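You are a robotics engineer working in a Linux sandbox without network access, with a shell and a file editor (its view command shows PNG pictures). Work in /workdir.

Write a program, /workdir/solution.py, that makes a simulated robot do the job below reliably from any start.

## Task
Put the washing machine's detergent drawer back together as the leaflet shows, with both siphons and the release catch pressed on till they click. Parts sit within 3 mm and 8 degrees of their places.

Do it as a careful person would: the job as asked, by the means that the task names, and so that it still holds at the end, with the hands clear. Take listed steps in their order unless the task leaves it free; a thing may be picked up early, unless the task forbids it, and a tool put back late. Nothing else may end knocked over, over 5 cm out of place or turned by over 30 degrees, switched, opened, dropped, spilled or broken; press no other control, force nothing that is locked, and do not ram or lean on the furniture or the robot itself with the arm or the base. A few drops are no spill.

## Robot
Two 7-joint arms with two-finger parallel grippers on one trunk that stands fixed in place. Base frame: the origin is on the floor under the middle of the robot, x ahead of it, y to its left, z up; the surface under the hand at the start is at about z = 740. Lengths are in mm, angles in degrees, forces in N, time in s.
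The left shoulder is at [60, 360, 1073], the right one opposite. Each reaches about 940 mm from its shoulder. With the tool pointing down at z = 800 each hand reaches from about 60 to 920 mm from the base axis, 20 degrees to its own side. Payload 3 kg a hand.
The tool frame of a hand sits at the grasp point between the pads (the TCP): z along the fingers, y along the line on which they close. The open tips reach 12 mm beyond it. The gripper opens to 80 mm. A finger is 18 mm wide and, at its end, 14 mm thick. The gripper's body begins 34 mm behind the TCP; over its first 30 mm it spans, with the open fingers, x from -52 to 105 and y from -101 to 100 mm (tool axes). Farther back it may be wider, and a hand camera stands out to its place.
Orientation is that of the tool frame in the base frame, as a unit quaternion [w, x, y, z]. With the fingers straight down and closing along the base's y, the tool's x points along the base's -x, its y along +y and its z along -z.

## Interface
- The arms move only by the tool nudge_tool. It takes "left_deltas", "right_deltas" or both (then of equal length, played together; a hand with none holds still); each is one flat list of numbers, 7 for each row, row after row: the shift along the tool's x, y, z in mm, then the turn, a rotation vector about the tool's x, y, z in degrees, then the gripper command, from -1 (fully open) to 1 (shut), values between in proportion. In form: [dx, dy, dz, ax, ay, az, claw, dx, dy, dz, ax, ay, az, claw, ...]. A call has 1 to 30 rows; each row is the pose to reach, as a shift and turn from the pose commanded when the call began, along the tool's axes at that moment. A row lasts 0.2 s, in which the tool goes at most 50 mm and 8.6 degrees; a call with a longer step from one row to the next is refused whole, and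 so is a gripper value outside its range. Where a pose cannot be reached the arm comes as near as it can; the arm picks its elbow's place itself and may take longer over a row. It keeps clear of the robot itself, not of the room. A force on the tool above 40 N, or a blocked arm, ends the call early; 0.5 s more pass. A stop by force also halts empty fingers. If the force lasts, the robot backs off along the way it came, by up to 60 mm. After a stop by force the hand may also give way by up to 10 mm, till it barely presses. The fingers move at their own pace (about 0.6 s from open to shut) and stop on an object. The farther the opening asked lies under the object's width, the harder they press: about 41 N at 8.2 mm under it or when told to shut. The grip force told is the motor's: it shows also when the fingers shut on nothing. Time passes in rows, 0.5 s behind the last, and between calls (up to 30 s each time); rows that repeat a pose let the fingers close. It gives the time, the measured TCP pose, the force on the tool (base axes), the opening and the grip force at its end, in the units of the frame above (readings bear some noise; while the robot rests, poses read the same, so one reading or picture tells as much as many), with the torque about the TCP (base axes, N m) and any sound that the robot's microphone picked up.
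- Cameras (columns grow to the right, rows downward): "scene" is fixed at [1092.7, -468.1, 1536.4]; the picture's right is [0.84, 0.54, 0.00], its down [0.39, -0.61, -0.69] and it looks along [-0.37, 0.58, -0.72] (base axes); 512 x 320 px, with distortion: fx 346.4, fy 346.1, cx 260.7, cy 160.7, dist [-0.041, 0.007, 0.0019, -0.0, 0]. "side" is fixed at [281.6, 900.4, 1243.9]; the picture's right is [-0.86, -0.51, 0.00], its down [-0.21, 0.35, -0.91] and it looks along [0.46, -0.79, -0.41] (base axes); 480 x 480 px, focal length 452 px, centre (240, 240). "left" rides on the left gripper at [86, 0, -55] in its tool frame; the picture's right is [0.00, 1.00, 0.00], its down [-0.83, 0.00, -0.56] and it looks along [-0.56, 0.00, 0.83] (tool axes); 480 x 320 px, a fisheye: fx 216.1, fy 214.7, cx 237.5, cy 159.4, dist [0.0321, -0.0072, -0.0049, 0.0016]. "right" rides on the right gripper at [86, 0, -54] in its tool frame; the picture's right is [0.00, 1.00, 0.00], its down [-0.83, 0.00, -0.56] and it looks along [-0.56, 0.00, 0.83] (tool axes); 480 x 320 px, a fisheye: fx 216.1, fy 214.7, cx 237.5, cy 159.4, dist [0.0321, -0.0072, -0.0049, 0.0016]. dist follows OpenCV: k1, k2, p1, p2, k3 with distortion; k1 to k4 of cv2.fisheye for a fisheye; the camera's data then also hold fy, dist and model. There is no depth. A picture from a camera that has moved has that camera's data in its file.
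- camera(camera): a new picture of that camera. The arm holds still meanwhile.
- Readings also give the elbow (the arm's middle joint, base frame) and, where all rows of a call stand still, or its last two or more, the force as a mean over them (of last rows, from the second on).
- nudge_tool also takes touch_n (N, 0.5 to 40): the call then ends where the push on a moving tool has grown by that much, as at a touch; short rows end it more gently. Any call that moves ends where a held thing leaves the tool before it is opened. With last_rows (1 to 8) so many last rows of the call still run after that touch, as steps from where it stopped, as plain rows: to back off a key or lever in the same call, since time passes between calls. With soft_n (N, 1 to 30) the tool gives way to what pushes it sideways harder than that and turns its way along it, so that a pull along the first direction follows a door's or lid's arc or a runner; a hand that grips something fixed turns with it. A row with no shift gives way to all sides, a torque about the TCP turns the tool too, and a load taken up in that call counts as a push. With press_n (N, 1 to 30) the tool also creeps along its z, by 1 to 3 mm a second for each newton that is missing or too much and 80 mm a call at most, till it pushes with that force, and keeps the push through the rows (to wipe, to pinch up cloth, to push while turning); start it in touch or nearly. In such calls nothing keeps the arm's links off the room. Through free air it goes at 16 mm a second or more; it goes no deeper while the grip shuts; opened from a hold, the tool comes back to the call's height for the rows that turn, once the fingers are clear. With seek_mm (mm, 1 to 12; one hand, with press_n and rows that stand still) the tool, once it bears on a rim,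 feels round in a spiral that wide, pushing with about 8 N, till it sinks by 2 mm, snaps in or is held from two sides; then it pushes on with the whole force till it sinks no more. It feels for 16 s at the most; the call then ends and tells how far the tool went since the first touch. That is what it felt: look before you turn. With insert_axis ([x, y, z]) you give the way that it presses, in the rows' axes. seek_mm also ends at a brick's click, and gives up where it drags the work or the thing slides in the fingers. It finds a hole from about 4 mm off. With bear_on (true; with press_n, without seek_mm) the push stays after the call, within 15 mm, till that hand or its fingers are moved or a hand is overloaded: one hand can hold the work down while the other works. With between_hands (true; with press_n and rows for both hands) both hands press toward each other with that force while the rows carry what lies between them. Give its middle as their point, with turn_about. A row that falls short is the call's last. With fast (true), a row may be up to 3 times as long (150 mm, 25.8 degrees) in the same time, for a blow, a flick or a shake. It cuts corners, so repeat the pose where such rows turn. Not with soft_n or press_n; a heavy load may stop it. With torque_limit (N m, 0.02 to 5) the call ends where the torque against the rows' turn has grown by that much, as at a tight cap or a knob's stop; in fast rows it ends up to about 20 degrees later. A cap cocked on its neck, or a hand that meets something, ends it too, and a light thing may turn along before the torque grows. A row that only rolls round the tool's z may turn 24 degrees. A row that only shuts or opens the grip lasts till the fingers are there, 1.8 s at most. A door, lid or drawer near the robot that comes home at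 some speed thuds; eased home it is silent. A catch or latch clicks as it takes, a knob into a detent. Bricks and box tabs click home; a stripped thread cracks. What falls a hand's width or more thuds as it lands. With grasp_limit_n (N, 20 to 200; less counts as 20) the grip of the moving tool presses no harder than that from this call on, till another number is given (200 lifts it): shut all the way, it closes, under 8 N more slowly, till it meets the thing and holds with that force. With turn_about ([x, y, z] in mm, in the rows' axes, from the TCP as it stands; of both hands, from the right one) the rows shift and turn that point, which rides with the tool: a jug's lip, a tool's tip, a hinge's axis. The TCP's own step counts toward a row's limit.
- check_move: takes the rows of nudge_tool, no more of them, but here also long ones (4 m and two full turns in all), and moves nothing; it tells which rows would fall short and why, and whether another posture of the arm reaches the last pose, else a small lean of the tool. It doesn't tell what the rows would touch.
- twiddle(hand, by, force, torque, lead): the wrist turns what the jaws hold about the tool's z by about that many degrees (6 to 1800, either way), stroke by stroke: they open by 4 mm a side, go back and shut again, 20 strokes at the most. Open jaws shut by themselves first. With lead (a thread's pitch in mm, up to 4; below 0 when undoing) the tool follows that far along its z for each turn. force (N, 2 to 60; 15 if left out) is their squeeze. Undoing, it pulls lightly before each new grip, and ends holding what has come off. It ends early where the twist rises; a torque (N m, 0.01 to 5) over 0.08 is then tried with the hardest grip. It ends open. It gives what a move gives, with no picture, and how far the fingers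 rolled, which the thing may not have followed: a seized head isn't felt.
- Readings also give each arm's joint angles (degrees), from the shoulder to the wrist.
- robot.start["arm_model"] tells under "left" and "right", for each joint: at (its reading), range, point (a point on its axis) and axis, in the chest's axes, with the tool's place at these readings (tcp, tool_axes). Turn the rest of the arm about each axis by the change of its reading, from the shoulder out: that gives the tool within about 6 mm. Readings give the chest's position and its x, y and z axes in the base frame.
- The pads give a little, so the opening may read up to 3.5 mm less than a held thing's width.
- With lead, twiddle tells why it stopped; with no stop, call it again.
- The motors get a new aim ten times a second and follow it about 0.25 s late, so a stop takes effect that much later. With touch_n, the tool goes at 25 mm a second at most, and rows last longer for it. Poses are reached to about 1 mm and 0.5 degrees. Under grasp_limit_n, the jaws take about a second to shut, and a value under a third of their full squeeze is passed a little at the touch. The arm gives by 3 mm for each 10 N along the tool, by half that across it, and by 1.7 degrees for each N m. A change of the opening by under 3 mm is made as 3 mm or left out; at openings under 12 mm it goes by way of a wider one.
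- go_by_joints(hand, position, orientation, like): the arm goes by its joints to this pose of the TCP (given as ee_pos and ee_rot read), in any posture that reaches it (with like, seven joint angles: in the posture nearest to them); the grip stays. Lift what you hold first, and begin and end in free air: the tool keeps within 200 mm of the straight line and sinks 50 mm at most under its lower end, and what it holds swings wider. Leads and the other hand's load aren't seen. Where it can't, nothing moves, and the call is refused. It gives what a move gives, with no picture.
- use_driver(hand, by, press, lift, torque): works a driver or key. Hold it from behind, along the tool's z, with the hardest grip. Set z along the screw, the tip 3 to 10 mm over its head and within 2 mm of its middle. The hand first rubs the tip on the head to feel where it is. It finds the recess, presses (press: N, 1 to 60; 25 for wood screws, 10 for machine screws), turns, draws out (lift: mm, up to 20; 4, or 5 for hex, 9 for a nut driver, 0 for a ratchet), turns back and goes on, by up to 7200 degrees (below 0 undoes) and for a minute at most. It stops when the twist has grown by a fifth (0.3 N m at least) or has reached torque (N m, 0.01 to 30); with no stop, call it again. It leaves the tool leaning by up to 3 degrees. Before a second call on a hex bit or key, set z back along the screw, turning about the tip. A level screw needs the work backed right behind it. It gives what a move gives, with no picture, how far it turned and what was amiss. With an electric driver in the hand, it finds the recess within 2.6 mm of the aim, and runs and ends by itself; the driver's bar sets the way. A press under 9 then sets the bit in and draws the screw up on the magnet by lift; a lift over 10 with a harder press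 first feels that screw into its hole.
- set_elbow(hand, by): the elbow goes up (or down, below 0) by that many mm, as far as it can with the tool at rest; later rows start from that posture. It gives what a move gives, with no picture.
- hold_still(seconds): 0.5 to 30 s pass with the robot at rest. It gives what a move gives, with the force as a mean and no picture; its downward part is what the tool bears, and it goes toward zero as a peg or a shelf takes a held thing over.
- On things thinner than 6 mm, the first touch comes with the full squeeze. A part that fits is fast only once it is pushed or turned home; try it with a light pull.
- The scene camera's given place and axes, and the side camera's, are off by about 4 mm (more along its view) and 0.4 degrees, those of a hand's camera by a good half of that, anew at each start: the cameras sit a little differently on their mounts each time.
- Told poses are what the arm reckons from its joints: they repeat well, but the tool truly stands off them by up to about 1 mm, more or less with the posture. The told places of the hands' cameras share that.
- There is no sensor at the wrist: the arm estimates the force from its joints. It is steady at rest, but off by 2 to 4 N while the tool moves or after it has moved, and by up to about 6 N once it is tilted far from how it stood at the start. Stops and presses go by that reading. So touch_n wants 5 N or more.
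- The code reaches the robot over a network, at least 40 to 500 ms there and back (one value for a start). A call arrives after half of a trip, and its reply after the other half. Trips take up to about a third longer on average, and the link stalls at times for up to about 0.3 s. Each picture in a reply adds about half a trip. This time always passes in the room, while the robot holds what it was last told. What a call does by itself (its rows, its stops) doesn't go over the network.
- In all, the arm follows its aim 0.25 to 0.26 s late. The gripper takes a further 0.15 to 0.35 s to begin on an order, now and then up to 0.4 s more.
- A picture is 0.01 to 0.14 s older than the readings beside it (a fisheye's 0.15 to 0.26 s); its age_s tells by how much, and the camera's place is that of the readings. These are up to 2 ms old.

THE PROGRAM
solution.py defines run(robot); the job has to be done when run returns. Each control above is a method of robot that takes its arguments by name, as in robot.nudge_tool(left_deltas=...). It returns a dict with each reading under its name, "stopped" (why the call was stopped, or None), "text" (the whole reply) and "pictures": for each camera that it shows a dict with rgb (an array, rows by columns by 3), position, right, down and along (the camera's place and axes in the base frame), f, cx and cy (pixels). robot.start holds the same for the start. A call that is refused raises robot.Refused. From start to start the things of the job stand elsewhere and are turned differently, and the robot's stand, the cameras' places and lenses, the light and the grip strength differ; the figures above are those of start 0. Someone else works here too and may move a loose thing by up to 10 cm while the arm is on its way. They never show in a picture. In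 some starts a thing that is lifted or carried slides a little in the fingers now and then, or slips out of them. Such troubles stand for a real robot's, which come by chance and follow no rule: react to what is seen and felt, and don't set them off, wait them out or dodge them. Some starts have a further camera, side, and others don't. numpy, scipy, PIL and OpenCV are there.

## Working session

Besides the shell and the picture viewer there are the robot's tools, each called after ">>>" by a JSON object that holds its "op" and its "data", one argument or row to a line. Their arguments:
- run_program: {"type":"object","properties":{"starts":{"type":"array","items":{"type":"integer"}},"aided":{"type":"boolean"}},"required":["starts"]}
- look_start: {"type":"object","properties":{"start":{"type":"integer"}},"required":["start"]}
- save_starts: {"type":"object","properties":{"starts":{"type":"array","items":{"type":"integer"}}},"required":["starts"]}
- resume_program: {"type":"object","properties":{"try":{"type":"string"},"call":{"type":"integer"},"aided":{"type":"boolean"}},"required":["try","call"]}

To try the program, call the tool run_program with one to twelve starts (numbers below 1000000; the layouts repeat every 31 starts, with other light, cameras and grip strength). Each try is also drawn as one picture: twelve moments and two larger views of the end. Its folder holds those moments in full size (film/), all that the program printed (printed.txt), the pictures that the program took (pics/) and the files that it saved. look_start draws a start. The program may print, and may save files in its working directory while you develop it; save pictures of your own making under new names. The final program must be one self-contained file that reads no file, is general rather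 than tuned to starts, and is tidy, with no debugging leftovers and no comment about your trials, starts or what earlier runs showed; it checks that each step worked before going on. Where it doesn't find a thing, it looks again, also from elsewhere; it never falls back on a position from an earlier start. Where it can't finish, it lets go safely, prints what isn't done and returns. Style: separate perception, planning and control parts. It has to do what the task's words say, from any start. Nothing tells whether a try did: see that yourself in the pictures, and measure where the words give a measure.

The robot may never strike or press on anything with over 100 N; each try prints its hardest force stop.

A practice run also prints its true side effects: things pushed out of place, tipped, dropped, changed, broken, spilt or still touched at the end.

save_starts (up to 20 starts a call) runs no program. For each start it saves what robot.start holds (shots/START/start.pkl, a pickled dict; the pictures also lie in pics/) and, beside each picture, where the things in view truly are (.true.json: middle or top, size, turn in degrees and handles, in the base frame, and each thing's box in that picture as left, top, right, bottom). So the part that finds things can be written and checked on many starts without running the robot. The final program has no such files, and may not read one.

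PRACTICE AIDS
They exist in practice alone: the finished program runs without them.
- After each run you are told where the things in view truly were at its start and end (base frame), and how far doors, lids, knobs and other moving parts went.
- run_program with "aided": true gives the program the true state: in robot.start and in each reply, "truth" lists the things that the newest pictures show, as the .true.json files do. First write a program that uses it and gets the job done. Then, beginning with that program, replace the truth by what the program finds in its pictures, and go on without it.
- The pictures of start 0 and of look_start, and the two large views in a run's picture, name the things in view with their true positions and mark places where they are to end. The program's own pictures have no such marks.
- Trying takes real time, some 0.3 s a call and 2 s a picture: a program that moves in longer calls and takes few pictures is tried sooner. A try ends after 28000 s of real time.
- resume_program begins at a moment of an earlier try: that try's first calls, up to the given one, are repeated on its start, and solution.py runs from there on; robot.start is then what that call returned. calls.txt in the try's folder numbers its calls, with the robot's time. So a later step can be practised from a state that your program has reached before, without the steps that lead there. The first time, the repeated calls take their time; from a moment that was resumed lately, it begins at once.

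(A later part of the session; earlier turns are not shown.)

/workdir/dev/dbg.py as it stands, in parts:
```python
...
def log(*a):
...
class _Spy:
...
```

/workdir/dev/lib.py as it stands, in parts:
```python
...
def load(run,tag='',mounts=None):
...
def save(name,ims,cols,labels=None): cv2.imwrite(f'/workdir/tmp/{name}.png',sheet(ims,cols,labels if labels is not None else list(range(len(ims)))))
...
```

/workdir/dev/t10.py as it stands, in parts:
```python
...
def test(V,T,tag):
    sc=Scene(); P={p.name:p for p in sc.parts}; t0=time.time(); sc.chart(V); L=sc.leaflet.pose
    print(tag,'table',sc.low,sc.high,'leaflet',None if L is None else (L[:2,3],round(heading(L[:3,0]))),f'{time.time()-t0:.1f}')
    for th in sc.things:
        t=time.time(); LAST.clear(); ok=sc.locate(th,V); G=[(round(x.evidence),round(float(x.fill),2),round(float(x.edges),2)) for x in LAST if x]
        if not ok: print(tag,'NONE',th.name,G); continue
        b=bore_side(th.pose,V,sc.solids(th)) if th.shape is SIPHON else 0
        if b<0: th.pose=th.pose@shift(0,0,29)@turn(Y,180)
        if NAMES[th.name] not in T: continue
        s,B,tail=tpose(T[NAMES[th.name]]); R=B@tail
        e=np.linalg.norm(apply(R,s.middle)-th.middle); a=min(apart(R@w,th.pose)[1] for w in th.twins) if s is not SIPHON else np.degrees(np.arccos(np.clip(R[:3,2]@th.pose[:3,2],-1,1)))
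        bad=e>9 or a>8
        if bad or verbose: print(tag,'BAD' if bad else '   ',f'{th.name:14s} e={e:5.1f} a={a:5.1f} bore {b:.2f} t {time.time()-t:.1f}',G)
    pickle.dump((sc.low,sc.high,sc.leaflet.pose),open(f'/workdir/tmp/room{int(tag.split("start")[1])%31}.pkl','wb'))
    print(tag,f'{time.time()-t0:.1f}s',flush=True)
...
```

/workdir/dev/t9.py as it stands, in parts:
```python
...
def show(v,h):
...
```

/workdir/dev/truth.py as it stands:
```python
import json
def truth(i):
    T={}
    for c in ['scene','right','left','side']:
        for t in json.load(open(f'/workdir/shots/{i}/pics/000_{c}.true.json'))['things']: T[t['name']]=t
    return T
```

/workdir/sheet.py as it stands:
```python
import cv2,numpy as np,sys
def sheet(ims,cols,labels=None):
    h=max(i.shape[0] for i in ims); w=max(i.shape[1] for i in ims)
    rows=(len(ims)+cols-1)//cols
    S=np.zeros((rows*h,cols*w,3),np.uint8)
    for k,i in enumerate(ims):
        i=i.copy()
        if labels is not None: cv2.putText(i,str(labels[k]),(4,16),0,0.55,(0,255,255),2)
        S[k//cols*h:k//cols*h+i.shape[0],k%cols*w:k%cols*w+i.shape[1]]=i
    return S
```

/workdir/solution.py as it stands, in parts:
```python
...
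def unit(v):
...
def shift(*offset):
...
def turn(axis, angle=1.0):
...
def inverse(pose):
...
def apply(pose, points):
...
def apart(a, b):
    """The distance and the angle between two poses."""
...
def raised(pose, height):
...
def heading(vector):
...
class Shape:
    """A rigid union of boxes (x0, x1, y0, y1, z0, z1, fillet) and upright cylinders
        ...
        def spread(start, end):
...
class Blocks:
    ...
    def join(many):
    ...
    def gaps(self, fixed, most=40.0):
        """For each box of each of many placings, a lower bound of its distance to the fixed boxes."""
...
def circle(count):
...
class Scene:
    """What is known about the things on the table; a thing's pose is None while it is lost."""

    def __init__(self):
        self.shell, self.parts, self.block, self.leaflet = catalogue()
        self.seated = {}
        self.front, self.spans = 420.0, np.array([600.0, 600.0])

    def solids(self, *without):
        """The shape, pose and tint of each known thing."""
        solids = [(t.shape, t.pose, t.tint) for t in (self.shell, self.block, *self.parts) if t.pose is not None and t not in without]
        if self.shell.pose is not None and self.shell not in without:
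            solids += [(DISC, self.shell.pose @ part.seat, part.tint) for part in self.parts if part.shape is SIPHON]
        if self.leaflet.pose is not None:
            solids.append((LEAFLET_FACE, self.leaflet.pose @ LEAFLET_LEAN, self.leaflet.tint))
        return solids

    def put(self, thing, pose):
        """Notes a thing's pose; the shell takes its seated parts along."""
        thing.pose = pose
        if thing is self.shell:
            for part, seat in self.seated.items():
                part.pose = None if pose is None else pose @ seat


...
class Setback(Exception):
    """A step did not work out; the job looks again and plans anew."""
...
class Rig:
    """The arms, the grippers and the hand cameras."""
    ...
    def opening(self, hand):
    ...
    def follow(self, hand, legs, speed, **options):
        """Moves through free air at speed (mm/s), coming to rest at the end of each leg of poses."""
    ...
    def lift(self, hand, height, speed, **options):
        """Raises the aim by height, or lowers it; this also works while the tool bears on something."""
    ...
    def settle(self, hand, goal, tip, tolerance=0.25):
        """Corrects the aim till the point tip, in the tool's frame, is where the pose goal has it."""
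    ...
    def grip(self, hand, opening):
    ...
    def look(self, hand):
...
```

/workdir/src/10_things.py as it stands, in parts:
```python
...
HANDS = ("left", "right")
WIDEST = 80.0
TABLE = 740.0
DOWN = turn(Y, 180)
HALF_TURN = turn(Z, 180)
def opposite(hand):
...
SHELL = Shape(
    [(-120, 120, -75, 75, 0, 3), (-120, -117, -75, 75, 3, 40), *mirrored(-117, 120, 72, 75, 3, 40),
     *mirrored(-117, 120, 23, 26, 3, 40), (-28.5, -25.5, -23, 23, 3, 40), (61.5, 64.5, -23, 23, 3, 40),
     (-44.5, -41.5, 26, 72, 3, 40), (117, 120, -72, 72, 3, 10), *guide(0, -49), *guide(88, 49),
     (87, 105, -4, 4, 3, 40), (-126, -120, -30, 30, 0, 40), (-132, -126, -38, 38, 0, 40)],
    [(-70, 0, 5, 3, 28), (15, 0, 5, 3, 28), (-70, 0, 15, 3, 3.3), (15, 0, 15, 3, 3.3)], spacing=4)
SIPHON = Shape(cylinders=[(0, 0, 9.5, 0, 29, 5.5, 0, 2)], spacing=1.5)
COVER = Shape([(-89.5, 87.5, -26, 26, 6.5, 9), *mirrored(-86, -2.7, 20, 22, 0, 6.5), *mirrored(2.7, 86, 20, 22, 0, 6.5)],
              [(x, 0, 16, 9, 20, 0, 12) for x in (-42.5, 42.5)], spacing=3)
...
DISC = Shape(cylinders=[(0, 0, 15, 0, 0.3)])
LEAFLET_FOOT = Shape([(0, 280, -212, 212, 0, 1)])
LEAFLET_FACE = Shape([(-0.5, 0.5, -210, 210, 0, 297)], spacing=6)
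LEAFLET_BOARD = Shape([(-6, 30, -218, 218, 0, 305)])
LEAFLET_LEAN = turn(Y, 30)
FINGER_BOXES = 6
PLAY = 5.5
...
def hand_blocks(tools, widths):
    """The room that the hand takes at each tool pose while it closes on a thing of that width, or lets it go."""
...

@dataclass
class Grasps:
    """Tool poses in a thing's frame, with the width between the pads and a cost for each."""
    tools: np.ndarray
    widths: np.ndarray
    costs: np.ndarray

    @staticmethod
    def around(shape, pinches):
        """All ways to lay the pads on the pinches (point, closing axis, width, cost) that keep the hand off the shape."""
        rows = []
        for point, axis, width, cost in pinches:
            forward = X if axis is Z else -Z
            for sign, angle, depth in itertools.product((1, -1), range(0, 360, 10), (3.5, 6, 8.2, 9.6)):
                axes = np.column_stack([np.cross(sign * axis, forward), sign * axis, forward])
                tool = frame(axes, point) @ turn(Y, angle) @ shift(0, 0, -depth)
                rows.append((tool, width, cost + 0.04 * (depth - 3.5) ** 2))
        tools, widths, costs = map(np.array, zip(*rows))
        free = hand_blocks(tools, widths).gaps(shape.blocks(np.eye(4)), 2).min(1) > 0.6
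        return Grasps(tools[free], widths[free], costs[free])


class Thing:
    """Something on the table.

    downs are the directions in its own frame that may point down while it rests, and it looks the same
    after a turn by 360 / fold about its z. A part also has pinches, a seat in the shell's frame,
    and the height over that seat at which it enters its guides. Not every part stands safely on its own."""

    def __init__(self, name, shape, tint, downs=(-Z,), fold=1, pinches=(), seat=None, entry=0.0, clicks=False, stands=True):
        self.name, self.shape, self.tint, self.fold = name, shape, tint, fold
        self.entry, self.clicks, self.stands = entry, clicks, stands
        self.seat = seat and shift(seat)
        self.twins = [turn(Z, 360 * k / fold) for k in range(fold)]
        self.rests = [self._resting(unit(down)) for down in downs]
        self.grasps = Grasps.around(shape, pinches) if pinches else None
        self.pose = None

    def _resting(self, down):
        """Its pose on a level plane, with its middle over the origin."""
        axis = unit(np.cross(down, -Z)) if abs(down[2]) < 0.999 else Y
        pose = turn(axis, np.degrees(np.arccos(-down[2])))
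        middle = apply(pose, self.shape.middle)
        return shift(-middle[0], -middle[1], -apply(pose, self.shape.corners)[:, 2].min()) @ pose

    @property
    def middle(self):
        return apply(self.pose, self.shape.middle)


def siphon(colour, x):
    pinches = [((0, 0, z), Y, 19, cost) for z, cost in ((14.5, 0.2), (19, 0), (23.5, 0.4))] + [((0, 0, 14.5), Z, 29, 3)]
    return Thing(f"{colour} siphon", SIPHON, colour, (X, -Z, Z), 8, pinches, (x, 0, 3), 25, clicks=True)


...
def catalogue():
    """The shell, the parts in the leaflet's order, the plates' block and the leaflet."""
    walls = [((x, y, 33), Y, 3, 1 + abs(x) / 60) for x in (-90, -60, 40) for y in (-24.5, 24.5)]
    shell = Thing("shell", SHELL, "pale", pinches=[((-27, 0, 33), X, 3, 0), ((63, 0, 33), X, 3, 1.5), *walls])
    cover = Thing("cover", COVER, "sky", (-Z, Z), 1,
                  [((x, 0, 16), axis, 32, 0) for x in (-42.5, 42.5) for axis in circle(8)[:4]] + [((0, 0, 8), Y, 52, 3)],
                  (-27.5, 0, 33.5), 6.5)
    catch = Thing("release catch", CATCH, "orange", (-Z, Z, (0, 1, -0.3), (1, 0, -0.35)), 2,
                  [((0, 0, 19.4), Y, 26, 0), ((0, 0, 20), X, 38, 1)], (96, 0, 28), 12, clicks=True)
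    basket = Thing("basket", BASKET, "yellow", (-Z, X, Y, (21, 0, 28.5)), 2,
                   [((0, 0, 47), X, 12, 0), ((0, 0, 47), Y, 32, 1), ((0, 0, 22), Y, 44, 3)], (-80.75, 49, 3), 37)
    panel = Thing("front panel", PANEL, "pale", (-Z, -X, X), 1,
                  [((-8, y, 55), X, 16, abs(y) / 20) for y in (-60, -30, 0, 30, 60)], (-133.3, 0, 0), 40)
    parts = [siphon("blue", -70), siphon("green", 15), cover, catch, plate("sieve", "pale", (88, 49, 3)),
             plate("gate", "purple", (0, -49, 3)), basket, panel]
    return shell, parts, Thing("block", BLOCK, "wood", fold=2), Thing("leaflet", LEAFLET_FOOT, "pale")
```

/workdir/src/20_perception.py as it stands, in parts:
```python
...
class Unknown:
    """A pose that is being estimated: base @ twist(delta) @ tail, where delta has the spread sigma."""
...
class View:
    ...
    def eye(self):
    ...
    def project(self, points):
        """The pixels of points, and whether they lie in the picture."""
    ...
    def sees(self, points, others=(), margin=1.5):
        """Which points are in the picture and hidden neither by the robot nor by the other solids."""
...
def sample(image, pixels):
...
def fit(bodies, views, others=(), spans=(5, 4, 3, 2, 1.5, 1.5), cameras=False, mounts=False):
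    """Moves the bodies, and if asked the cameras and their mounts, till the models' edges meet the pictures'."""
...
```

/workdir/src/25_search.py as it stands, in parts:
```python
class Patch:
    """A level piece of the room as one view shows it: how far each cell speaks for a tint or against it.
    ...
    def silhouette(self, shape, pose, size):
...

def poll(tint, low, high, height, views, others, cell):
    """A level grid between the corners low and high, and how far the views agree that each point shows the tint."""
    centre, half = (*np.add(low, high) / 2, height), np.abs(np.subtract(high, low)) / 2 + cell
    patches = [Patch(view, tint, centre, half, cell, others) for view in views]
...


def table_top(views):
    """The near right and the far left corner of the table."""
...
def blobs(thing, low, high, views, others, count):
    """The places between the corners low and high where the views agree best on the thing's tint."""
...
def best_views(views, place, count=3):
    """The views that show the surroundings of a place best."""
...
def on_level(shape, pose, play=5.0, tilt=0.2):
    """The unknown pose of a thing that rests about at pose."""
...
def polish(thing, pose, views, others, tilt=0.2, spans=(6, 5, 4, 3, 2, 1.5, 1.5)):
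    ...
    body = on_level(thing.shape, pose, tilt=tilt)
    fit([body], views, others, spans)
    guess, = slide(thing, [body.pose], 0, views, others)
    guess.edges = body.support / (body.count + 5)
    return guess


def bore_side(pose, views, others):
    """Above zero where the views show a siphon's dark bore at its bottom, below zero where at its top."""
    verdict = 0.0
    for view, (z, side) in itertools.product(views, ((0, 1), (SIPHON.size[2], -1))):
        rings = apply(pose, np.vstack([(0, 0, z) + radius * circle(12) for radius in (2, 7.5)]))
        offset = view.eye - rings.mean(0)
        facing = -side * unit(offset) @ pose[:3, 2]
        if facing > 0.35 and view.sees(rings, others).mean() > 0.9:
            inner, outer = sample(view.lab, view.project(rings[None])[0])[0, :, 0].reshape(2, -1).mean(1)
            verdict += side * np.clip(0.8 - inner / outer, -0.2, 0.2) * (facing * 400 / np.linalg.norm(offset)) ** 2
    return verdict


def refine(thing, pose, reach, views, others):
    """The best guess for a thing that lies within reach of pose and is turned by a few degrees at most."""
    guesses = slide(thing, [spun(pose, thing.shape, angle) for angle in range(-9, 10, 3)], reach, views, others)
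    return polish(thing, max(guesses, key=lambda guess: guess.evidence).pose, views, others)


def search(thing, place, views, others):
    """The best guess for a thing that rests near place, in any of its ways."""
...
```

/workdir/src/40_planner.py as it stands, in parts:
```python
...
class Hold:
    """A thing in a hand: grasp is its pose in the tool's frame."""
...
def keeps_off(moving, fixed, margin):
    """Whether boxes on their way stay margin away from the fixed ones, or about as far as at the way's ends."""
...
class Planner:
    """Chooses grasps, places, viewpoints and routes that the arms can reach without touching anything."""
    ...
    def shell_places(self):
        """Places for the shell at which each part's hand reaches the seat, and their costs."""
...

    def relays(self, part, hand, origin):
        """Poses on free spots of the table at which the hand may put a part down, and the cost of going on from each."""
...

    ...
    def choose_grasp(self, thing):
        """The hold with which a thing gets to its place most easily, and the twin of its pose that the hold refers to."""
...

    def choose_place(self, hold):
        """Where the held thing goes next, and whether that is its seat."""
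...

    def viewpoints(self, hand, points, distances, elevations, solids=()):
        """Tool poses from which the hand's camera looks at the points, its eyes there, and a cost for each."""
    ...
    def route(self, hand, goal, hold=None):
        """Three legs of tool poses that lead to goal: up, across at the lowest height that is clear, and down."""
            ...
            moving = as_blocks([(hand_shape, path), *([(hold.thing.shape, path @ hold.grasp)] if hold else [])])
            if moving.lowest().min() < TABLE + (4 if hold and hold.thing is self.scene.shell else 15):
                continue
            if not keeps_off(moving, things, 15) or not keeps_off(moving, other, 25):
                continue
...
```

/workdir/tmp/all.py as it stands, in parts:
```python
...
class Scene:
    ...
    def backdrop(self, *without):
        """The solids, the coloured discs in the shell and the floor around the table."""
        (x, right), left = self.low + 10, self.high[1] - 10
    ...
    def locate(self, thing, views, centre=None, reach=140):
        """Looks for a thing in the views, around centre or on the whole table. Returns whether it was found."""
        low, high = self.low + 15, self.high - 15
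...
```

View /workdir/tmp/a.png

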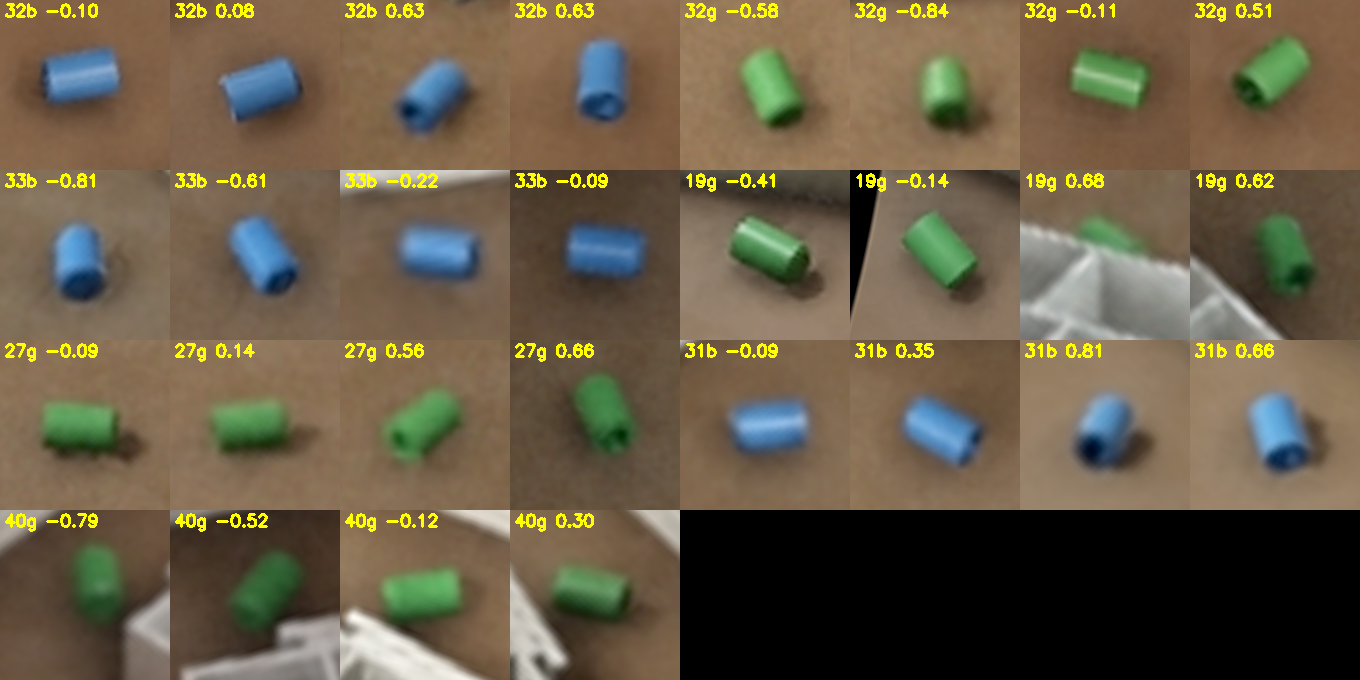

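```bash
cd /workdir && python - <<'E'
p='src/25_search.py'; s=open(p).read()
a=s.index("@dataclass\nclass Guess"); b=s.index("def poll(")
s=s[:a]+'''@dataclass
class Guess:
    """A pose of a thing, with the evidence of its tint, how much more of that tint its silhouette shows
    than the margin around it, and the part of its edges that the pictures show."""
    pose: np.ndarray
    evidence: float
    contrast: float = 0.0
    edges: float = 0.0

    @property
    def merit(self):
        return self.evidence * (self.edges + 0.02) ** 2

    @property
    def sound(self):
        return self.contrast > 0.25 and self.edges > 0.3


def patches_around(thing, pose, reach, views, others):
    """What the views show within reach of a thing, with the cells' size and how many of them the thing may cover."""
    shape, corners = thing.shape, apply(pose, thing.shape.corners)
    cell = max(1.2, shape.radius / 35)
    half = int((shape.radius + np.ptp(corners[:, 2])) / cell)
    patches = [Patch(view, thing.tint, apply(pose, shape.middle), (half + np.ceil(reach / cell)) * cell, cell, others)
               for view in views if view.project(corners)[1].any()]
    return patches, cell, 2 * half + 1


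def slide(thing, poses, reach, views, others):
    """For each of some poses with nearly the same middle, the best guess within reach of it on its level."""
    patches, cell, size = patches_around(thing, poses[0], reach, views, others)
    guesses = []
    for pose in poses:
        evidence = np.zeros((1, 1))
        for patch in patches:
            mask = patch.silhouette(thing.shape, pose, (size, size)).astype(np.float32)
            evidence = evidence + cv2.matchTemplate(patch.value * patch.weight, mask, cv2.TM_CCORR) * cell ** 2
        row, column = (np.array(np.unravel_index(evidence.argmax(), evidence.shape)) - len(evidence) // 2) * cell
        guesses.append(Guess(shift(column, row, 0) @ pose, evidence.max()))
    return guesses


def appraise(thing, pose, views, others):
    """How well the views' tints agree with a thing at pose."""
    patches, cell, _ = patches_around(thing, pose, 8, views, others)
    sums = np.zeros((2, 2))
    for patch in patches:
        outside = cv2.distanceTransform(1 - patch.silhouette(thing.shape, pose, patch.size), cv2.DIST_L2, 3)
        for k, cells in enumerate((outside == 0, (outside > 2) & (outside < 7))):
            sums[k] += patch.weight[cells] @ (patch.value[cells] + Patch.NEUTRAL), patch.weight[cells].sum()
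    inner, outer = sums[:, 0] / (sums[:, 1] + 5)
    return Guess(pose, (sums[0, 0] - Patch.NEUTRAL * sums[0, 1]) * cell ** 2, inner - outer)


'''+s[b:]
s=s.replace("guess, = slide(thing, [body.pose], 0, views, others)\n    guess.edges = body.support / (body.count + 5)","guess = appraise(thing, body.pose, views, others)\n    guess.edges = body.quality")
a=s.index("def bore_side("); b=s.index("def refine(")
s=s[:a]+'''def bore_side(pose, views, others):
    """Above zero where the views show a siphon's bore at its bottom, below zero where at its top."""
    verdict = 0.0
    for view, (z, side) in itertools.product(views, ((0, 1), (SIPHON.size[2], -1))):
        rings = apply(pose, np.vstack([(0, 0, z) + radius * circle(16) for radius in (4, 6.8)]))
        offset = view.eye - rings.mean(0)
        facing = -side * unit(offset) @ pose[:3, 2]
        if facing > 0.4 and view.sees(rings, others).mean() > 0.9:
            inner, outer = sample(view.lab, view.project(rings[None])[0])[0, :, 0].reshape(2, -1)
            step = np.abs(inner - outer).mean() / (outer.mean() + 5)
            BORE.append((side, round(facing, 2), round(np.linalg.norm(offset)), round(float(step), 3)))
            verdict += side * np.clip(step / 0.1 - 1, -1, 1) * min(1, facing * 250 / np.linalg.norm(offset)) ** 3
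    return verdict

BORE=[]
'''+s[b:]
open(p,'w').write(s)

p='src/20_perception.py'; s=open(p).read()
s=s.replace('''    @property
    def pivot(self):''','''    @property
    def quality(self):
        """The part of the shape's visible edges that the last fit found in the pictures."""
        return self.support / (self.count + 5)

    @property
    def pivot(self):''')
open(p,'w').write(s)
E
cat > src/27_scene.py <<'E'
class Scene:
    """What is known about the things on the table; a thing's pose is None while it is lost."""

    def __init__(self):
        self.shell, self.parts, self.block, self.leaflet = catalogue()
        self.things = [self.shell, *sorted([*self.parts, self.block], key=lambda t: (t.tint == "pale", -t.shape.radius))]
        self.seated = {}
        self.low, self.high = np.array([420.0, -750.0]), np.array([1100.0, 750.0])

    def solids(self, *without):
        """The shape, pose and tint of each known thing."""
        solids = [(t.shape, t.pose, t.tint) for t in self.things if t.pose is not None and t not in without]
        if self.leaflet.pose is not None:
            solids += [(LEAFLET_BOARD, self.leaflet.pose @ LEAFLET_LEAN, None), (LEAFLET_FOOT, self.leaflet.pose, None)]
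        return solids

    def backdrop(self, *without):
        """The solids, the coloured discs in the shell and the floor around the table."""
        (x, right), left = self.low + 10, self.high[1] - 10
        floor = Shape([(x - 150, x, right, left, -1, 0), (x - 150, 1200, right - 150, right, -1, 0), (x - 150, 1200, left, left + 150, -1, 0)])
        others = [*self.solids(*without), (floor, shift(0, 0, TABLE), None)]
        if self.shell.pose is not None and self.shell not in without:
            others += [(DISC, self.shell.pose @ part.seat, part.tint) for part in self.parts if part.shape is SIPHON]
        return others

    def put(self, thing, pose):
        """Notes a thing's pose; the shell takes its seated parts along."""
        thing.pose = pose
        if thing is self.shell:
            for part, seat in self.seated.items():
                part.pose = None if pose is None else pose @ seat

    def chart(self, views):
        """Finds the table's edges, the leaflet and all the things, and how the cameras sit on their mounts."""
        self.low, self.high = table_top(views)
        guesses = [guess for y in (-260, 0, 260) for guess in
                   slide(self.leaflet, [shift(970, y, TABLE) @ turn(Z, a) for a in range(-21, 22, 3)], 130, views, [])]
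        face = on_level(LEAFLET_FACE, max(guesses, key=lambda guess: guess.evidence).pose @ LEAFLET_LEAN, play=15)
        fit([face], views, spans=(14, 12, 10, 8, 6, 4, 3, 2))
        self.leaflet.pose = face.pose @ inverse(LEAFLET_LEAN)
        for things in (self.things[:2], self.things[2:]):
            for thing in things:
                self.locate(thing, views)
            known = [thing for thing in self.things if thing.pose is not None]
            bodies = [on_level(thing.shape, thing.pose) for thing in known]
            fit([face, *bodies], views, spans=(5, 4, 3, 2, 1.5), cameras=True, mounts=True)
            self.leaflet.pose = face.pose @ inverse(LEAFLET_LEAN)
            for thing, body in zip(known, bodies):
                thing.pose = body.pose

    def locate(self, thing, views, centre=None, reach=140):
        """Looks for a thing in the views, around centre or on the whole table. Returns whether it was found."""
        low, high = self.low + 15, self.high - 15
        if centre is not None:
            low, high = np.maximum(low, centre[:2] - reach), np.minimum(high, centre[:2] + reach)
        others, guesses = self.backdrop(thing), []
        for place in blobs(thing, low, high, views, others, 3):
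            guess = search(thing, place, best_views(views, place), others)
            LAST.append(guess)
            if guess and guess.sound:
                guesses.append(guess)
                if guess.edges > 0.45:
                    break
        if guesses:
            self.put(thing, max(guesses, key=lambda guess: guess.merit).pose)
            thing.facing = 0.0
        return bool(guesses)

    def track(self, thing, views):
        """Renews a thing's pose from close views. Returns whether they show it about where it was."""
        others = self.backdrop(thing)
        guess = refine(thing, thing.pose, 10, views, others)
        LAST.append(guess)
        if not guess.sound:
            return False
        self.put(thing, guess.pose)
        if thing.reversal is not None:
            thing.facing += (bore_side if thing.shape is SIPHON else long_end)(thing.pose, views, others)
            if thing.facing < 0:
                thing.pose, thing.facing = thing.pose @ thing.reversal, -thing.facing
        return True

    def gauge(self, hold, tool, views, with_shell):
        """Measures how a thing sits in the hand and, if asked, where the shell is. Returns whether both show clearly."""
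        thing, starts = hold.thing, []
        others = self.solids(thing, *([self.shell] if with_shell else []))
        around = [*others, *([(SHELL, self.shell.pose)] if with_shell else [])]
        for sideways in ((0,), (-5, 5)):
            for side, drop in itertools.product(sideways, (0, 3.5, 7, 10.5, -3.5)):
                slid = inverse(tool) @ shift(side * np.cross(Z, tool[:3, 1]) - drop * Z) @ tool
                starts.append(Unknown(tool, (4, 0.7, 4, 0.6, 4, 0.6), slid @ hold.grasp, thing.shape))
                fit(starts[-1:], views, around, spans=(5, 3.5, 2.5, 1.5))
            held = max(starts, key=lambda start: start.quality)
            if held.quality > 0.4:
                break
        bodies = [held, on_level(SHELL, self.shell.pose)] if with_shell else [held]
        if with_shell:
            fit(bodies[1:], views, [*others, (thing.shape, held.pose)], spans=(8, 6, 4))
        fit(bodies, views, others, spans=(3, 2, 1.5, 1.5, 1.2), cameras=with_shell)
        LAST.append([(round(b.quality, 2), b.count, b.delta.round(2), b.spread.round(2)) for b in bodies])
        if min(body.quality for body in bodies) < 0.25:
            return False
        hold.grasp, thing.pose = inverse(tool) @ held.pose, held.pose
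        if with_shell:
            self.put(self.shell, bodies[1].pose)
        return True

    def misfit(self, part, seat, views):
        """How far a released part is from its seat, in mm and degrees; None if the views don't show it near there."""
        shell, others = on_level(SHELL, self.shell.pose), self.solids(part, self.shell)
        fit([shell], views, [*others, (part.shape, self.shell.pose @ seat)], spans=(6, 4, 3))
        starts = [on_level(part.shape, raised(shell.pose @ seat, height), 2, 2) for height in np.arange(0, part.entry + 3, 3.5)]
        for start in starts:
            fit([start], views, [*others, (SHELL, shell.pose)], spans=(4, 2.5, 1.5))
        body = max(starts, key=lambda start: start.quality)
        fit([body, shell], views, others, spans=(2, 1.5, 1.5), cameras=True)
        LAST.append([(round(b.quality, 2), b.count, b.delta.round(2), b.spread.round(2)) for b in (body, shell)])
        if min(body.quality, shell.quality) < 0.25:
            return None
        self.put(self.shell, shell.pose)
        part.pose = body.pose
        nearest = min((shell.pose @ seat @ twin for twin in part.twins), key=lambda pose: apart(pose, body.pose)[1])
        return np.linalg.norm(part.middle - apply(nearest, part.shape.middle)), apart(nearest, body.pose)[1]


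LAST=[]
E
python - <<'E'
p='/workdir/src/25_search.py'; s=open(p).read()
s=s.replace('''BORE=[]
''','''BORE=[]
def long_end(pose, views, others):
    """Above zero where the views show the cover's longer end where the pose has it, below zero where it is reversed."""
    supports = []
    for start in (pose, pose @ HALF_TURN):
        body = on_level(COVER, start)
        fit([body], views, others, spans=(4, 3, 2, 1.5))
        supports.append(body.support)
    BORE.append(supports)
    return (supports[0] - supports[1]) / 10


''')
open(p,'w').write(s)
p='/workdir/src/10_things.py'; s=open(p).read()
s=s.replace("clicks=False, stands=True):","clicks=False, stands=True,\n                 reversal=None):")
s=s.replace("self.entry, self.clicks, self.stands = entry, clicks, stands","self.entry, self.clicks, self.stands, self.reversal = entry, clicks, stands, reversal")
s=s.replace("        self.pose = None\n","        self.pose, self.facing = None, 0.0\n")
s=s.replace("Not every part stands safely on its own.",'''Not every part stands safely on its own.
    Where there is a reversal, it leads to a pose that looks much alike; facing is the evidence against that pose.''')
s=s.replace("(x, 0, 3), 25, clicks=True)","(x, 0, 3), 25, clicks=True,\n                 reversal=shift(0, 0, 29) @ turn(Y, 180))")
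s=s.replace("(-27.5, 0, 33.5), 6.5)","(-27.5, 0, 33.5), 6.5, reversal=HALF_TURN)")
open(p,'w').write(s)
E
cat > src/60_job.py <<'E'
class Job:
    """Finds the things, brings the shell within reach of both hands and fits the parts one after the other."""
    HOVER = 45.0
    ATTEMPTS = 14
    SURVEY = ((700, 380, 65), (730, 230, 0), (690, 80, -65), (480, 100, 0))
    POKES = ((0, 0), (0, 0), (0, 0.7), (0, -0.7), (0.8, 0), (-0.8, 0), (0.7, 1.3), (-0.7, -1.3), (-0.7, 1.3), (0.7, -1.3))

    def __init__(self, robot):
        self.rig, self.scene = Rig(robot), Scene()
        self.planner = Planner(self.rig, self.scene)
        self.hold, self.last_seen = None, {}

    # Moving

    def move(self, hand, legs, speed, **options):
        """Follows legs of poses through what should be free air."""
        stop = self.rig.follow(hand, legs, speed, **options)
        self.check_hold()
        if stop and "out of reach" not in stop:
            raise Setback(f"the {hand} hand was stopped: {stop}")

    def travel(self, hand, goal):
        hold = self.hold if self.hold and self.hold.hand == hand else None
        if max(apart(self.rig.tool(hand), goal)) > 2:
            self.move(hand, self.planner.route(hand, goal, hold), 220 if hold is None else 80 if hold.thing is self.scene.shell else 160)

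    def park(self, hand):
        self.rig.asked[hand] = WIDEST
        self.travel(hand, shift(400, 430 * (1 if hand == "left" else -1), 1040) @ DOWN)

    def check_hold(self):
        """Notes where the held thing is now, or that the fingers have lost it."""
        if self.hold:
            hold = self.hold
            self.scene.put(hold.thing, self.rig.tool(hold.hand) @ hold.grasp)
            if self.rig.opening(hold.hand) < hold.width / 2:
                self.hold = None
                self.lose(hold.thing)
                raise Setback(f"the {hold.thing.name} slipped out of the fingers")

    def release(self):
        hold, self.hold = self.hold, None
        self.rig.grip(hold.hand, hold.width + 2 * PLAY - 2)
        self.move(hold.hand, [[raised(self.rig.aims[hold.hand], self.HOVER)]], 80)

    # Looking

    def survey(self):
        """Pictures of the whole table from the hands that are free."""
        views, free = [], [hand for hand in HANDS if not (self.hold and self.hold.hand == hand)]
        for hand in reversed(free):
            self.park(hand)
        for hand in free:
            side = 1 if hand == "left" else -1
            views.append(self.rig.look(hand))
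            for x, y, yaw in self.SURVEY:
                self.travel(hand, shift(x, side * y, 1010) @ turn(Z, -side * yaw) @ DOWN)
                views.append(self.rig.look(hand))
            self.park(hand)
        return views

    def peek(self, hand, points, distances, elevations, solids, dislike):
        """Takes the hand's camera to the best viewpoint for the points; dislike adds a cost for each eye."""
        tools, eyes, costs = self.planner.viewpoints(hand, points, distances, elevations, solids)
        costs = costs + dislike(eyes)
        for k in np.argsort(costs)[:min(4, np.isfinite(costs).sum())]:
            try:
                legs = self.planner.route(hand, tools[k])
            except Setback:
                continue
            self.rig.asked[hand] = WIDEST
            return self.move(hand, legs, 220)
        raise Setback(f"the {hand} camera finds no viewpoint")

    def free_hand(self, place):
        if self.hold:
            return opposite(self.hold.hand)
        hand = min(HANDS, key=lambda hand: np.linalg.norm(place - self.rig.arms[hand].shoulder))
        self.park(opposite(hand))
        return hand

    def lose(self, thing):
        self.last_seen[thing] = thing.middle
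        self.scene.put(thing, None)

    def find(self, thing):
        """Looks for a lost thing: from two sides where it was last, then all over the table."""
        if thing in self.last_seen:
            place, views = np.r_[self.last_seen.pop(thing)[:2], TABLE + 20], []
            hand = self.free_hand(place)
            for _ in range(2):
                self.peek(hand, place + 60 * circle(6), (280, 340), (56, 70), self.scene.solids(),
                          lambda eyes: sum(-np.linalg.norm(eyes - view.eye, axis=1).clip(0, 250) / 50 for view in views))
                views.append(self.rig.look(hand))
            if self.scene.locate(thing, views, place, 160):
                return
        views = self.survey()
        for other in self.scene.things:
            if other not in self.scene.seated and not (self.hold and self.hold.thing is other):
                self.scene.locate(other, views)
        if thing.pose is None:
            raise Setback(f"the {thing.name} is not to be seen")

    def confirm(self, thing, views):
        """Makes sure that a thing lies as believed, give or take a little."""
        before = thing.pose
        if not self.scene.track(thing, views):
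            self.lose(thing)
            raise Setback(f"the {thing.name} is not where it was")
        if np.any(np.greater(apart(before @ shift(thing.shape.middle), thing.pose @ shift(thing.shape.middle)), (8, 12))):
            raise Setback(f"the {thing.name} lies otherwise than it seemed")

    def inspect(self, part):
        """Looks closely at a part till it is clear which way round it lies."""
        hand, eyes_before = self.free_hand(part.middle), []
        while part.facing < 0.7 and len(eyes_before) < 3:
            axis = part.pose[:3, 2]
            self.peek(hand, part.middle + part.shape.radius * circle(4) / 2, (170, 210, 270), (30, 42, 56, 70), self.scene.solids(part),
                      lambda eyes: -5 * np.abs(unit(eyes - part.middle) @ axis)
                      + sum(4 * np.exp(-np.linalg.norm(eyes - eye, axis=1) / 100) for eye in eyes_before))
            view = self.rig.look(hand)
            eyes_before.append(view.eye)
            if not self.scene.track(part, [view]):
                self.lose(part)
                raise Setback(f"the {part.name} is not where it was")

    # Handling

    def pick(self, thing):
        rig = self.rig
        hold, thing.pose = self.planner.choose_grasp(thing)
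        hand, tool = hold.hand, inverse(hold.grasp)
        self.park(opposite(hand))
        rig.asked[hand] = self.planner.opening(hold)
        self.travel(hand, raised(thing.pose @ tool, self.HOVER))
        self.confirm(thing, [rig.look(hand)])
        self.move(hand, [[raised(thing.pose @ tool, self.HOVER - 10)]], 60)
        self.move(hand, [[thing.pose @ tool]], 25, touch_n=12)
        self.confirm(thing, [rig.look(hand)])
        rig.settle(hand, thing.pose @ tool, np.zeros(3), 0.7)
        rig.grip(hand, 0)
        if not max(hold.width - 3.8, hold.width / 2) < rig.opening(hand) < hold.width + 2.5:
            rig.grip(hand, hold.width + 2 * PLAY)
            self.lose(thing)
            raise Setback(f"the fingers missed the {thing.name}")
        hold.grasp = inverse(rig.tool(hand)) @ thing.pose
        hold.grasp[1, 3] -= apply(hold.grasp, tool[:3, 3])[1]
        self.hold = hold

    def put_down(self, pose):
        rig, hold = self.rig, self.hold
        hand, thing, height = hold.hand, hold.thing, 5 if hold.thing is self.scene.shell else 18
        self.travel(hand, raised(pose, height) @ inverse(hold.grasp))
        self.scene.gauge(hold, rig.tool(hand), [rig.look(hand)], False)
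        self.move(hand, [[raised(pose, 4) @ inverse(hold.grasp)]], 25)
        rig.lift(hand, -6, 10)
        self.relax(hand)
        self.check_hold()
        self.release()
        self.scene.put(thing, pose)
        self.confirm(thing, [rig.look(hand)])

    def lag(self, hand):
        """How far the tool is held up above its aim."""
        return self.rig.tool(hand)[2, 3] - self.rig.aims[hand][2, 3]

    def relax(self, hand):
        if self.lag(hand) > 1:
            self.rig.lift(hand, self.lag(hand) - 0.5, 20)

    def line_up(self, seat, height, offset=(0, 0)):
        """Measures the held part and the shell from both hands, then sets the part at a height over its seat."""
        rig, hold, scene = self.rig, self.hold, self.scene
        if not scene.gauge(hold, rig.tool(hold.hand), [rig.look(hand) for hand in HANDS], True):
            self.move(hold.hand, [[raised(rig.tool(hold.hand), 80)]], 80)
            self.lose(scene.shell)
            raise Setback(f"the shell and the {hold.thing.name} don't show clearly")
        goal = scene.shell.pose @ shift(*offset, height) @ seat @ inverse(hold.grasp)
        self.move(hold.hand, [[raised(goal, max(0, rig.tool(hold.hand)[2, 3] - goal[2, 3]))], [goal]], 20)
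        return goal

    def enter(self, seat):
        """Gets the held part's lower end into its guides."""
        rig, hold = self.rig, self.hold
        self.line_up(seat, hold.thing.entry + 5)
        for offset in self.POKES:
            goal = self.line_up(seat, hold.thing.entry + 2, offset)
            rig.settle(hold.hand, goal, hold.grasp[:3, 3])
            free = self.lag(hold.hand)
            rig.lift(hold.hand, -8, 7)
            self.check_hold()
            if self.lag(hold.hand) - free < 2:
                return
            rig.lift(hold.hand, 10, 20)
        raise Setback(f"the {hold.thing.name} does not enter its guides")

    def push_home(self, seat):
        """Slides the entered part down, and presses till it clicks or stops."""
        rig, hold = self.rig, self.hold
        hand, clicks = hold.hand, rig.clicks

        def height():
            return (inverse(self.scene.shell.pose @ seat) @ rig.tool(hand) @ hold.grasp)[2, 3]
        stop = rig.lift(hand, -height() - 1, 18)
        while not stop and rig.clicks == clicks and self.lag(hand) < (15 if hold.thing.clicks else 3 if height() < 1.5 else 9):
            stop = rig.lift(hand, -2.5, 12)
        self.relax(hand)
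        self.check_hold()
        return rig.clicks > clicks

    def insert(self, pose):
        rig, hold, scene = self.rig, self.hold, self.scene
        part, hand, seat = hold.thing, hold.hand, inverse(scene.shell.pose) @ pose
        self.park(opposite(hand))
        self.travel(hand, raised(pose, part.entry + 18) @ inverse(hold.grasp))
        points = apply(part.pose, part.shape.edges[:: len(part.shape.edges) // 40, :3])
        own = unit((rig.tool(hand) @ rig.cameras[hand].place)[:3, 3] - part.middle)
        self.peek(opposite(hand), points - 15 * Z, (190, 230, 280, 340), (28, 40, 52), scene.solids(part),
                  lambda eyes: 3 * (unit(eyes - part.middle) @ own) ** 2)
        try:
            self.enter(seat)
        except Setback:
            if self.hold:
                rig.lift(hand, 20, 20)
            raise
        clicked = self.push_home(seat)
        self.release()
        misfit = scene.misfit(part, seat, [rig.look(hand) for hand in HANDS])
        LAST.append(misfit)
        if clicked or (not part.clicks and misfit and misfit[0] < 2.3 and misfit[1] < 5):
            scene.seated[part] = seat
            scene.put(scene.shell, scene.shell.pose)
        elif misfit is None:
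            self.lose(part)

    # The job

    def advance(self, thing):
        """Takes the next step with a thing: finds it, picks it up, or takes it to its next place."""
        for needed in (self.scene.shell, thing):
            if needed.pose is None:
                self.find(needed)
        if not self.hold:
            if thing.reversal is not None and thing.facing < 0.7:
                self.inspect(thing)
            self.pick(thing)
        pose, home = self.planner.choose_place(self.hold)
        if home:
            self.insert(pose)
        else:
            self.put_down(pose)

    def persist(self, thing, done):
        for _ in range(self.ATTEMPTS):
            if done():
                break
            try:
                self.advance(thing)
            except Setback as setback:
                print(f"Setback: {setback}.")
        return done()

    def run(self):
        scene = self.scene
        scene.chart(self.survey())
        first = scene.shell.pose
        self.persist(scene.shell, lambda: scene.shell.pose is not None and not self.hold and not self.planner.worth_moving_shell())
        for part in scene.parts:
            if not self.persist(part, lambda: part in scene.seated):
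                break
        if self.hold:
            self.release()
        for hand in HANDS:
            self.park(hand)
        missing = [part.name for part in scene.parts if part not in scene.seated]
        print(f"Not fitted: {', '.join(missing)}." if missing else "The drawer is put together.")


def run(robot):
    Job(robot).run()
E
python - <<'E'
p='/workdir/src/40_planner.py'; s=open(p).read()
s=s.replace('''    def relays(''','''    def worth_moving_shell(self):
        return apart(self.shell_places()[0][0], self.scene.shell.pose)[0] > 1

    def relays(''')
s=s.replace('''    def choose_place(''','''    def opening(self, hold):
        """The widest opening of up to 14 mm a side with which the fingers get around the thing."""
        tool, obstacles = hold.thing.pose @ inverse(hold.grasp), self.obstacles()
        widths = np.minimum(hold.width + np.array([17, 10, 5, 0]), WIDEST - 2 * PLAY)
        free = (hand_blocks(np.array([tool] * len(widths)), widths).gaps(obstacles)[:, :FINGER_BOXES] > 3).all(1) | (widths == widths[-1])
        return widths[free.argmax()] + 2 * PLAY

    def choose_place(''')
s=s.replace("else 15):","else 20):").replace("keeps_off(moving, things, 15)","keeps_off(moving, things, 20)")
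open(p,'w').write(s)
E
cat >> dev/dbg.py <<'E'
NAMES={'shell':'detergent drawer shell','blue siphon':'blue siphon','green siphon':'green siphon','cover':'siphon cover','release catch':'release catch','sieve':'fluff sieve','gate':'liquid gate','basket':'tab basket','front panel':'front panel','block':'slotted block'}
E
cat > dev/hooks.py <<'E'
def _fmt(x):
    if isinstance(x,Guess): return f'<{x.evidence:.0f} c{x.contrast:.2f} e{x.edges:.2f}>'
    if isinstance(x,Thing): return x.name
    if isinstance(x,Hold): return f'Hold({x.hand} {x.thing.name} w{x.width})'
    if isinstance(x,np.ndarray) and x.shape==(4,4): return f'[{x[0,3]:.1f} {x[1,3]:.1f} {x[2,3]:.1f} y{heading(x[:3,0]):.1f} t{np.degrees(np.arccos(np.clip(x[2,2],-1,1))):.1f}]'
    if isinstance(x,(list,tuple)): return '('+' '.join(_fmt(y) for y in x)+')'
    if isinstance(x,View): return f'v{getattr(x,"n","")}'
    if isinstance(x,(float,np.floating)): return f'{x:.2f}'
    if callable(x): return 'f'
    return str(x)
def _err(th):
    T=_ROBOT.truth.get(NAMES.get(th.name))
    if T is None or th.pose is None: return ''
    return f' err {th.middle-T["centre"]} tilt {T["tilt"]}'
def _wrap(cls,name,before=False):
    f=getattr(cls,name)
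    def g(self,*a,**k):
        if before: log(f'== {name}',_fmt(a))
        t=_tm.process_time(); LAST.clear(); BORE.clear()
        try: r=f(self,*a,**k)
        except Setback as e:
            if name=='advance': log('!! SETBACK',e)
            raise
        th=next((x.thing if isinstance(x,Hold) else x for x in a if isinstance(x,(Thing,Hold))),None)
        if not before or name=='insert': log(f'-- {name}',_fmt(a[:3]) if cls is not Scene else _fmt([x for x in a if not isinstance(x,np.ndarray)]),'->',_fmt(r),_fmt(LAST) if LAST else '',_fmt(BORE) if BORE else '',(_fmt(th.pose)+_err(th)) if th and cls is Scene else '',f'{_tm.process_time()-t:.1f}s')
        return r
    setattr(cls,name,g)
for n in ('locate','track','gauge','misfit'): _wrap(Scene,n)
for n in ('choose_grasp','choose_place'): _wrap(Planner,n)
for n in ('advance','pick','put_down','insert','find','inspect','push_home','line_up'): _wrap(Job,n,True)
_look=Rig.look
def _look2(self,h):
    v=_look(self,h); v.n=_N[0]-1; return v
Rig.look=_look2
_run=run
def run(robot):
    global _ROBOT
    _ROBOT=_Spy(robot); job=Job(_ROBOT)
    _adv=job.advance
    def adv(th):
        _pk.dump(dict(poses={t.name:t.pose for t in [*job.scene.things,job.scene.leaflet]},facing={t.name:t.facing for t in job.scene.things},seated={t.name:s for t,s in job.scene.seated.items()},low=job.scene.low,high=job.scene.high,mounts={h:c.mount.delta for h,c in job.rig.cameras.items()},tints={h:c.table_tints for h,c in job.rig.cameras.items()},hold=job.hold and (job.hold.hand,job.hold.thing.name,job.hold.grasp,job.hold.width),asked=job.rig.asked),open(f'state_{_ROBOT.n:04d}.pkl','wb'))
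        if not hasattr(job,'told'): job.told=1; log('mounts',[c.mount.delta for c in job.rig.cameras.values()],[c.mount.spread for c in job.rig.cameras.values()],'room',job.scene.low,job.scene.high,_fmt(job.scene.leaflet.pose),*[t.name+_err(t)+'\n' for t in job.scene.things])
        _adv(th)
    job.advance=adv
    try: job.run()
    finally: log('cpu',_tm.process_time(),'wall',_tm.time()-_T0)
E
cat > mk.sh <<'E'
#!/bin/bash
cd /workdir; cat src/[0-9]*.py dev/dbg.py dev/hooks.py > solution.py; cd tmp; python -c "exec(open('../solution.py').read())" && echo built
E
chmod +x mk.sh; ./mk.sh; sed -i 's/; sc.chart(V); L=sc.leaflet.pose/; sc.chart(V); L=sc.leaflet.pose/' dev/t10.py; python - <<'E'
p='/workdir/dev/t10.py'; s=open(p).read()
s=s.replace("round(float(x.fill),2)","round(float(x.contrast),2)").replace("b=bore_side(th.pose,V,sc.solids(th)) if th.shape is SIPHON else 0","b=0").replace("bad=e>9 or a>8","bad=e>9 or (a>8 and not (th.reversal is not None and a>172))")
open(p,'w').write(s)
E
python dev/t10.py v 011_start37 009_start27
```

```text
built
011_start37 table [ 360. -730.] [1110.  650.] leaflet (array([ 929.1 , -116.45]), 0) 9.0
011_start37     shell          e=  2.6 a=  0.4 bore 0.00 t 0.7 [(24672, 0.88, 0.53)]
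011_start37     cover          e=  3.8 a=  0.2 bore 0.00 t 0.8 [(3528, 0.79, 0.63)]
011_start37     block          e=  2.3 a=  0.4 bore 0.00 t 0.3 [(1497, 0.6, 0.5)]
011_start37     basket         e=  1.1 a=  0.6 bore 0.00 t 1.5 [(2054, 0.9, 0.59)]
011_start37     gate           e=  1.9 a=  0.2 bore 0.00 t 0.4 [(576, 0.92, 0.49)]
011_start37     release catch  e=  1.1 a=  0.5 bore 0.00 t 0.8 [(115, 0.47, 0.54)]
011_start37     blue siphon    e=  3.4 a=  0.4 bore 0.00 t 0.5 [(125, 0.58, 0.63)]
011_start37     green siphon   e=  1.0 a=  1.7 bore 0.00 t 0.3 [(351, 0.89, 0.6)]
011_start37     front panel    e=  3.0 a=  0.2 bore 0.00 t 0.8 [(4088, 0.86, 0.5)]
011_start37 BAD sieve          e=969.4 a= 30.1 bore 0.00 t 1.0 [(373, 0.3, 0.35), (469, 0.32, 0.25), (513, 0.33, 0.23)]
011_start37 16.0s
009_start27 table [ 410. -830.] [1110.  680.] leaflet (array([983.  , -84.96]), -15) 11.1
009_start27     shell          e=  2.0 a=  0.6 bore 0.00 t 0.6 [(20794, 0.82, 0.63)]
009_start27     cover          e=  1.7 a=  0.7 bore 0.00 t 0.7 [(3690, 0.86, 0.67)]
009_start27     basket         e=  2.8 a=  0.6 bore 0.00 t 1.6 [(1584, 0.93, 0.65)]
009_start27     gate           e=  1.9 a=  1.7 bore 0.00 t 0.4 [(543, 0.91, 0.5)]
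009_start27 NONE release catch [(62, 0.42, 0.25), (54, 0.61, 0.23), (27, 0.55, 0.24)]
009_start27     blue siphon    e=  2.5 a=  0.6 bore 0.00 t 0.4 [(285, 0.66, 0.65)]
009_start27     green siphon   e=  3.2 a=  1.3 bore 0.00 t 0.3 [(411, 0.92, 0.65)]
009_start27 NONE front panel [(3187, 0.48, 0.26), (3217, 0.49, 0.26), (889, 0.38, 0.17)]
009_start27 BAD sieve          e=1062.5 a= 91.3 bore 0.00 t 1.0 [(717, 0.21, 0.21), (995, 0.24, 0.21), (557, 0.34, 0.43)]
009_start27 20.3s
```

```bash
cd /workdir && cat > dev/t11.py <<'E'
exec(open('/workdir/dev/lib.py').read())
ims=[]
for a in sys.argv[1].split(','):
  V=load(a)[:10]; sc=Scene(); sc.chart(V)
  for tint in sys.argv[2:]:
    g,v=poll(tint,sc.low-60,sc.high+60,TABLE+25,V,sc.backdrop(*[t for t in sc.parts if t.tint==tint]),3)
    im=np.clip(128+v*250,0,255).astype(np.uint8).T[::-1,::-1]; ims.append(cv2.resize(cv2.cvtColor(im,cv2.COLOR_GRAY2BGR),(600,320)))
  ims+=[cv2.resize(V[k].rgb[...,::-1],(600,320)) for k in (0,)]
save('a',ims,3)
E
python dev/t11.py 009_start27,011_start37 pale orange
```

```text
(no output)
```

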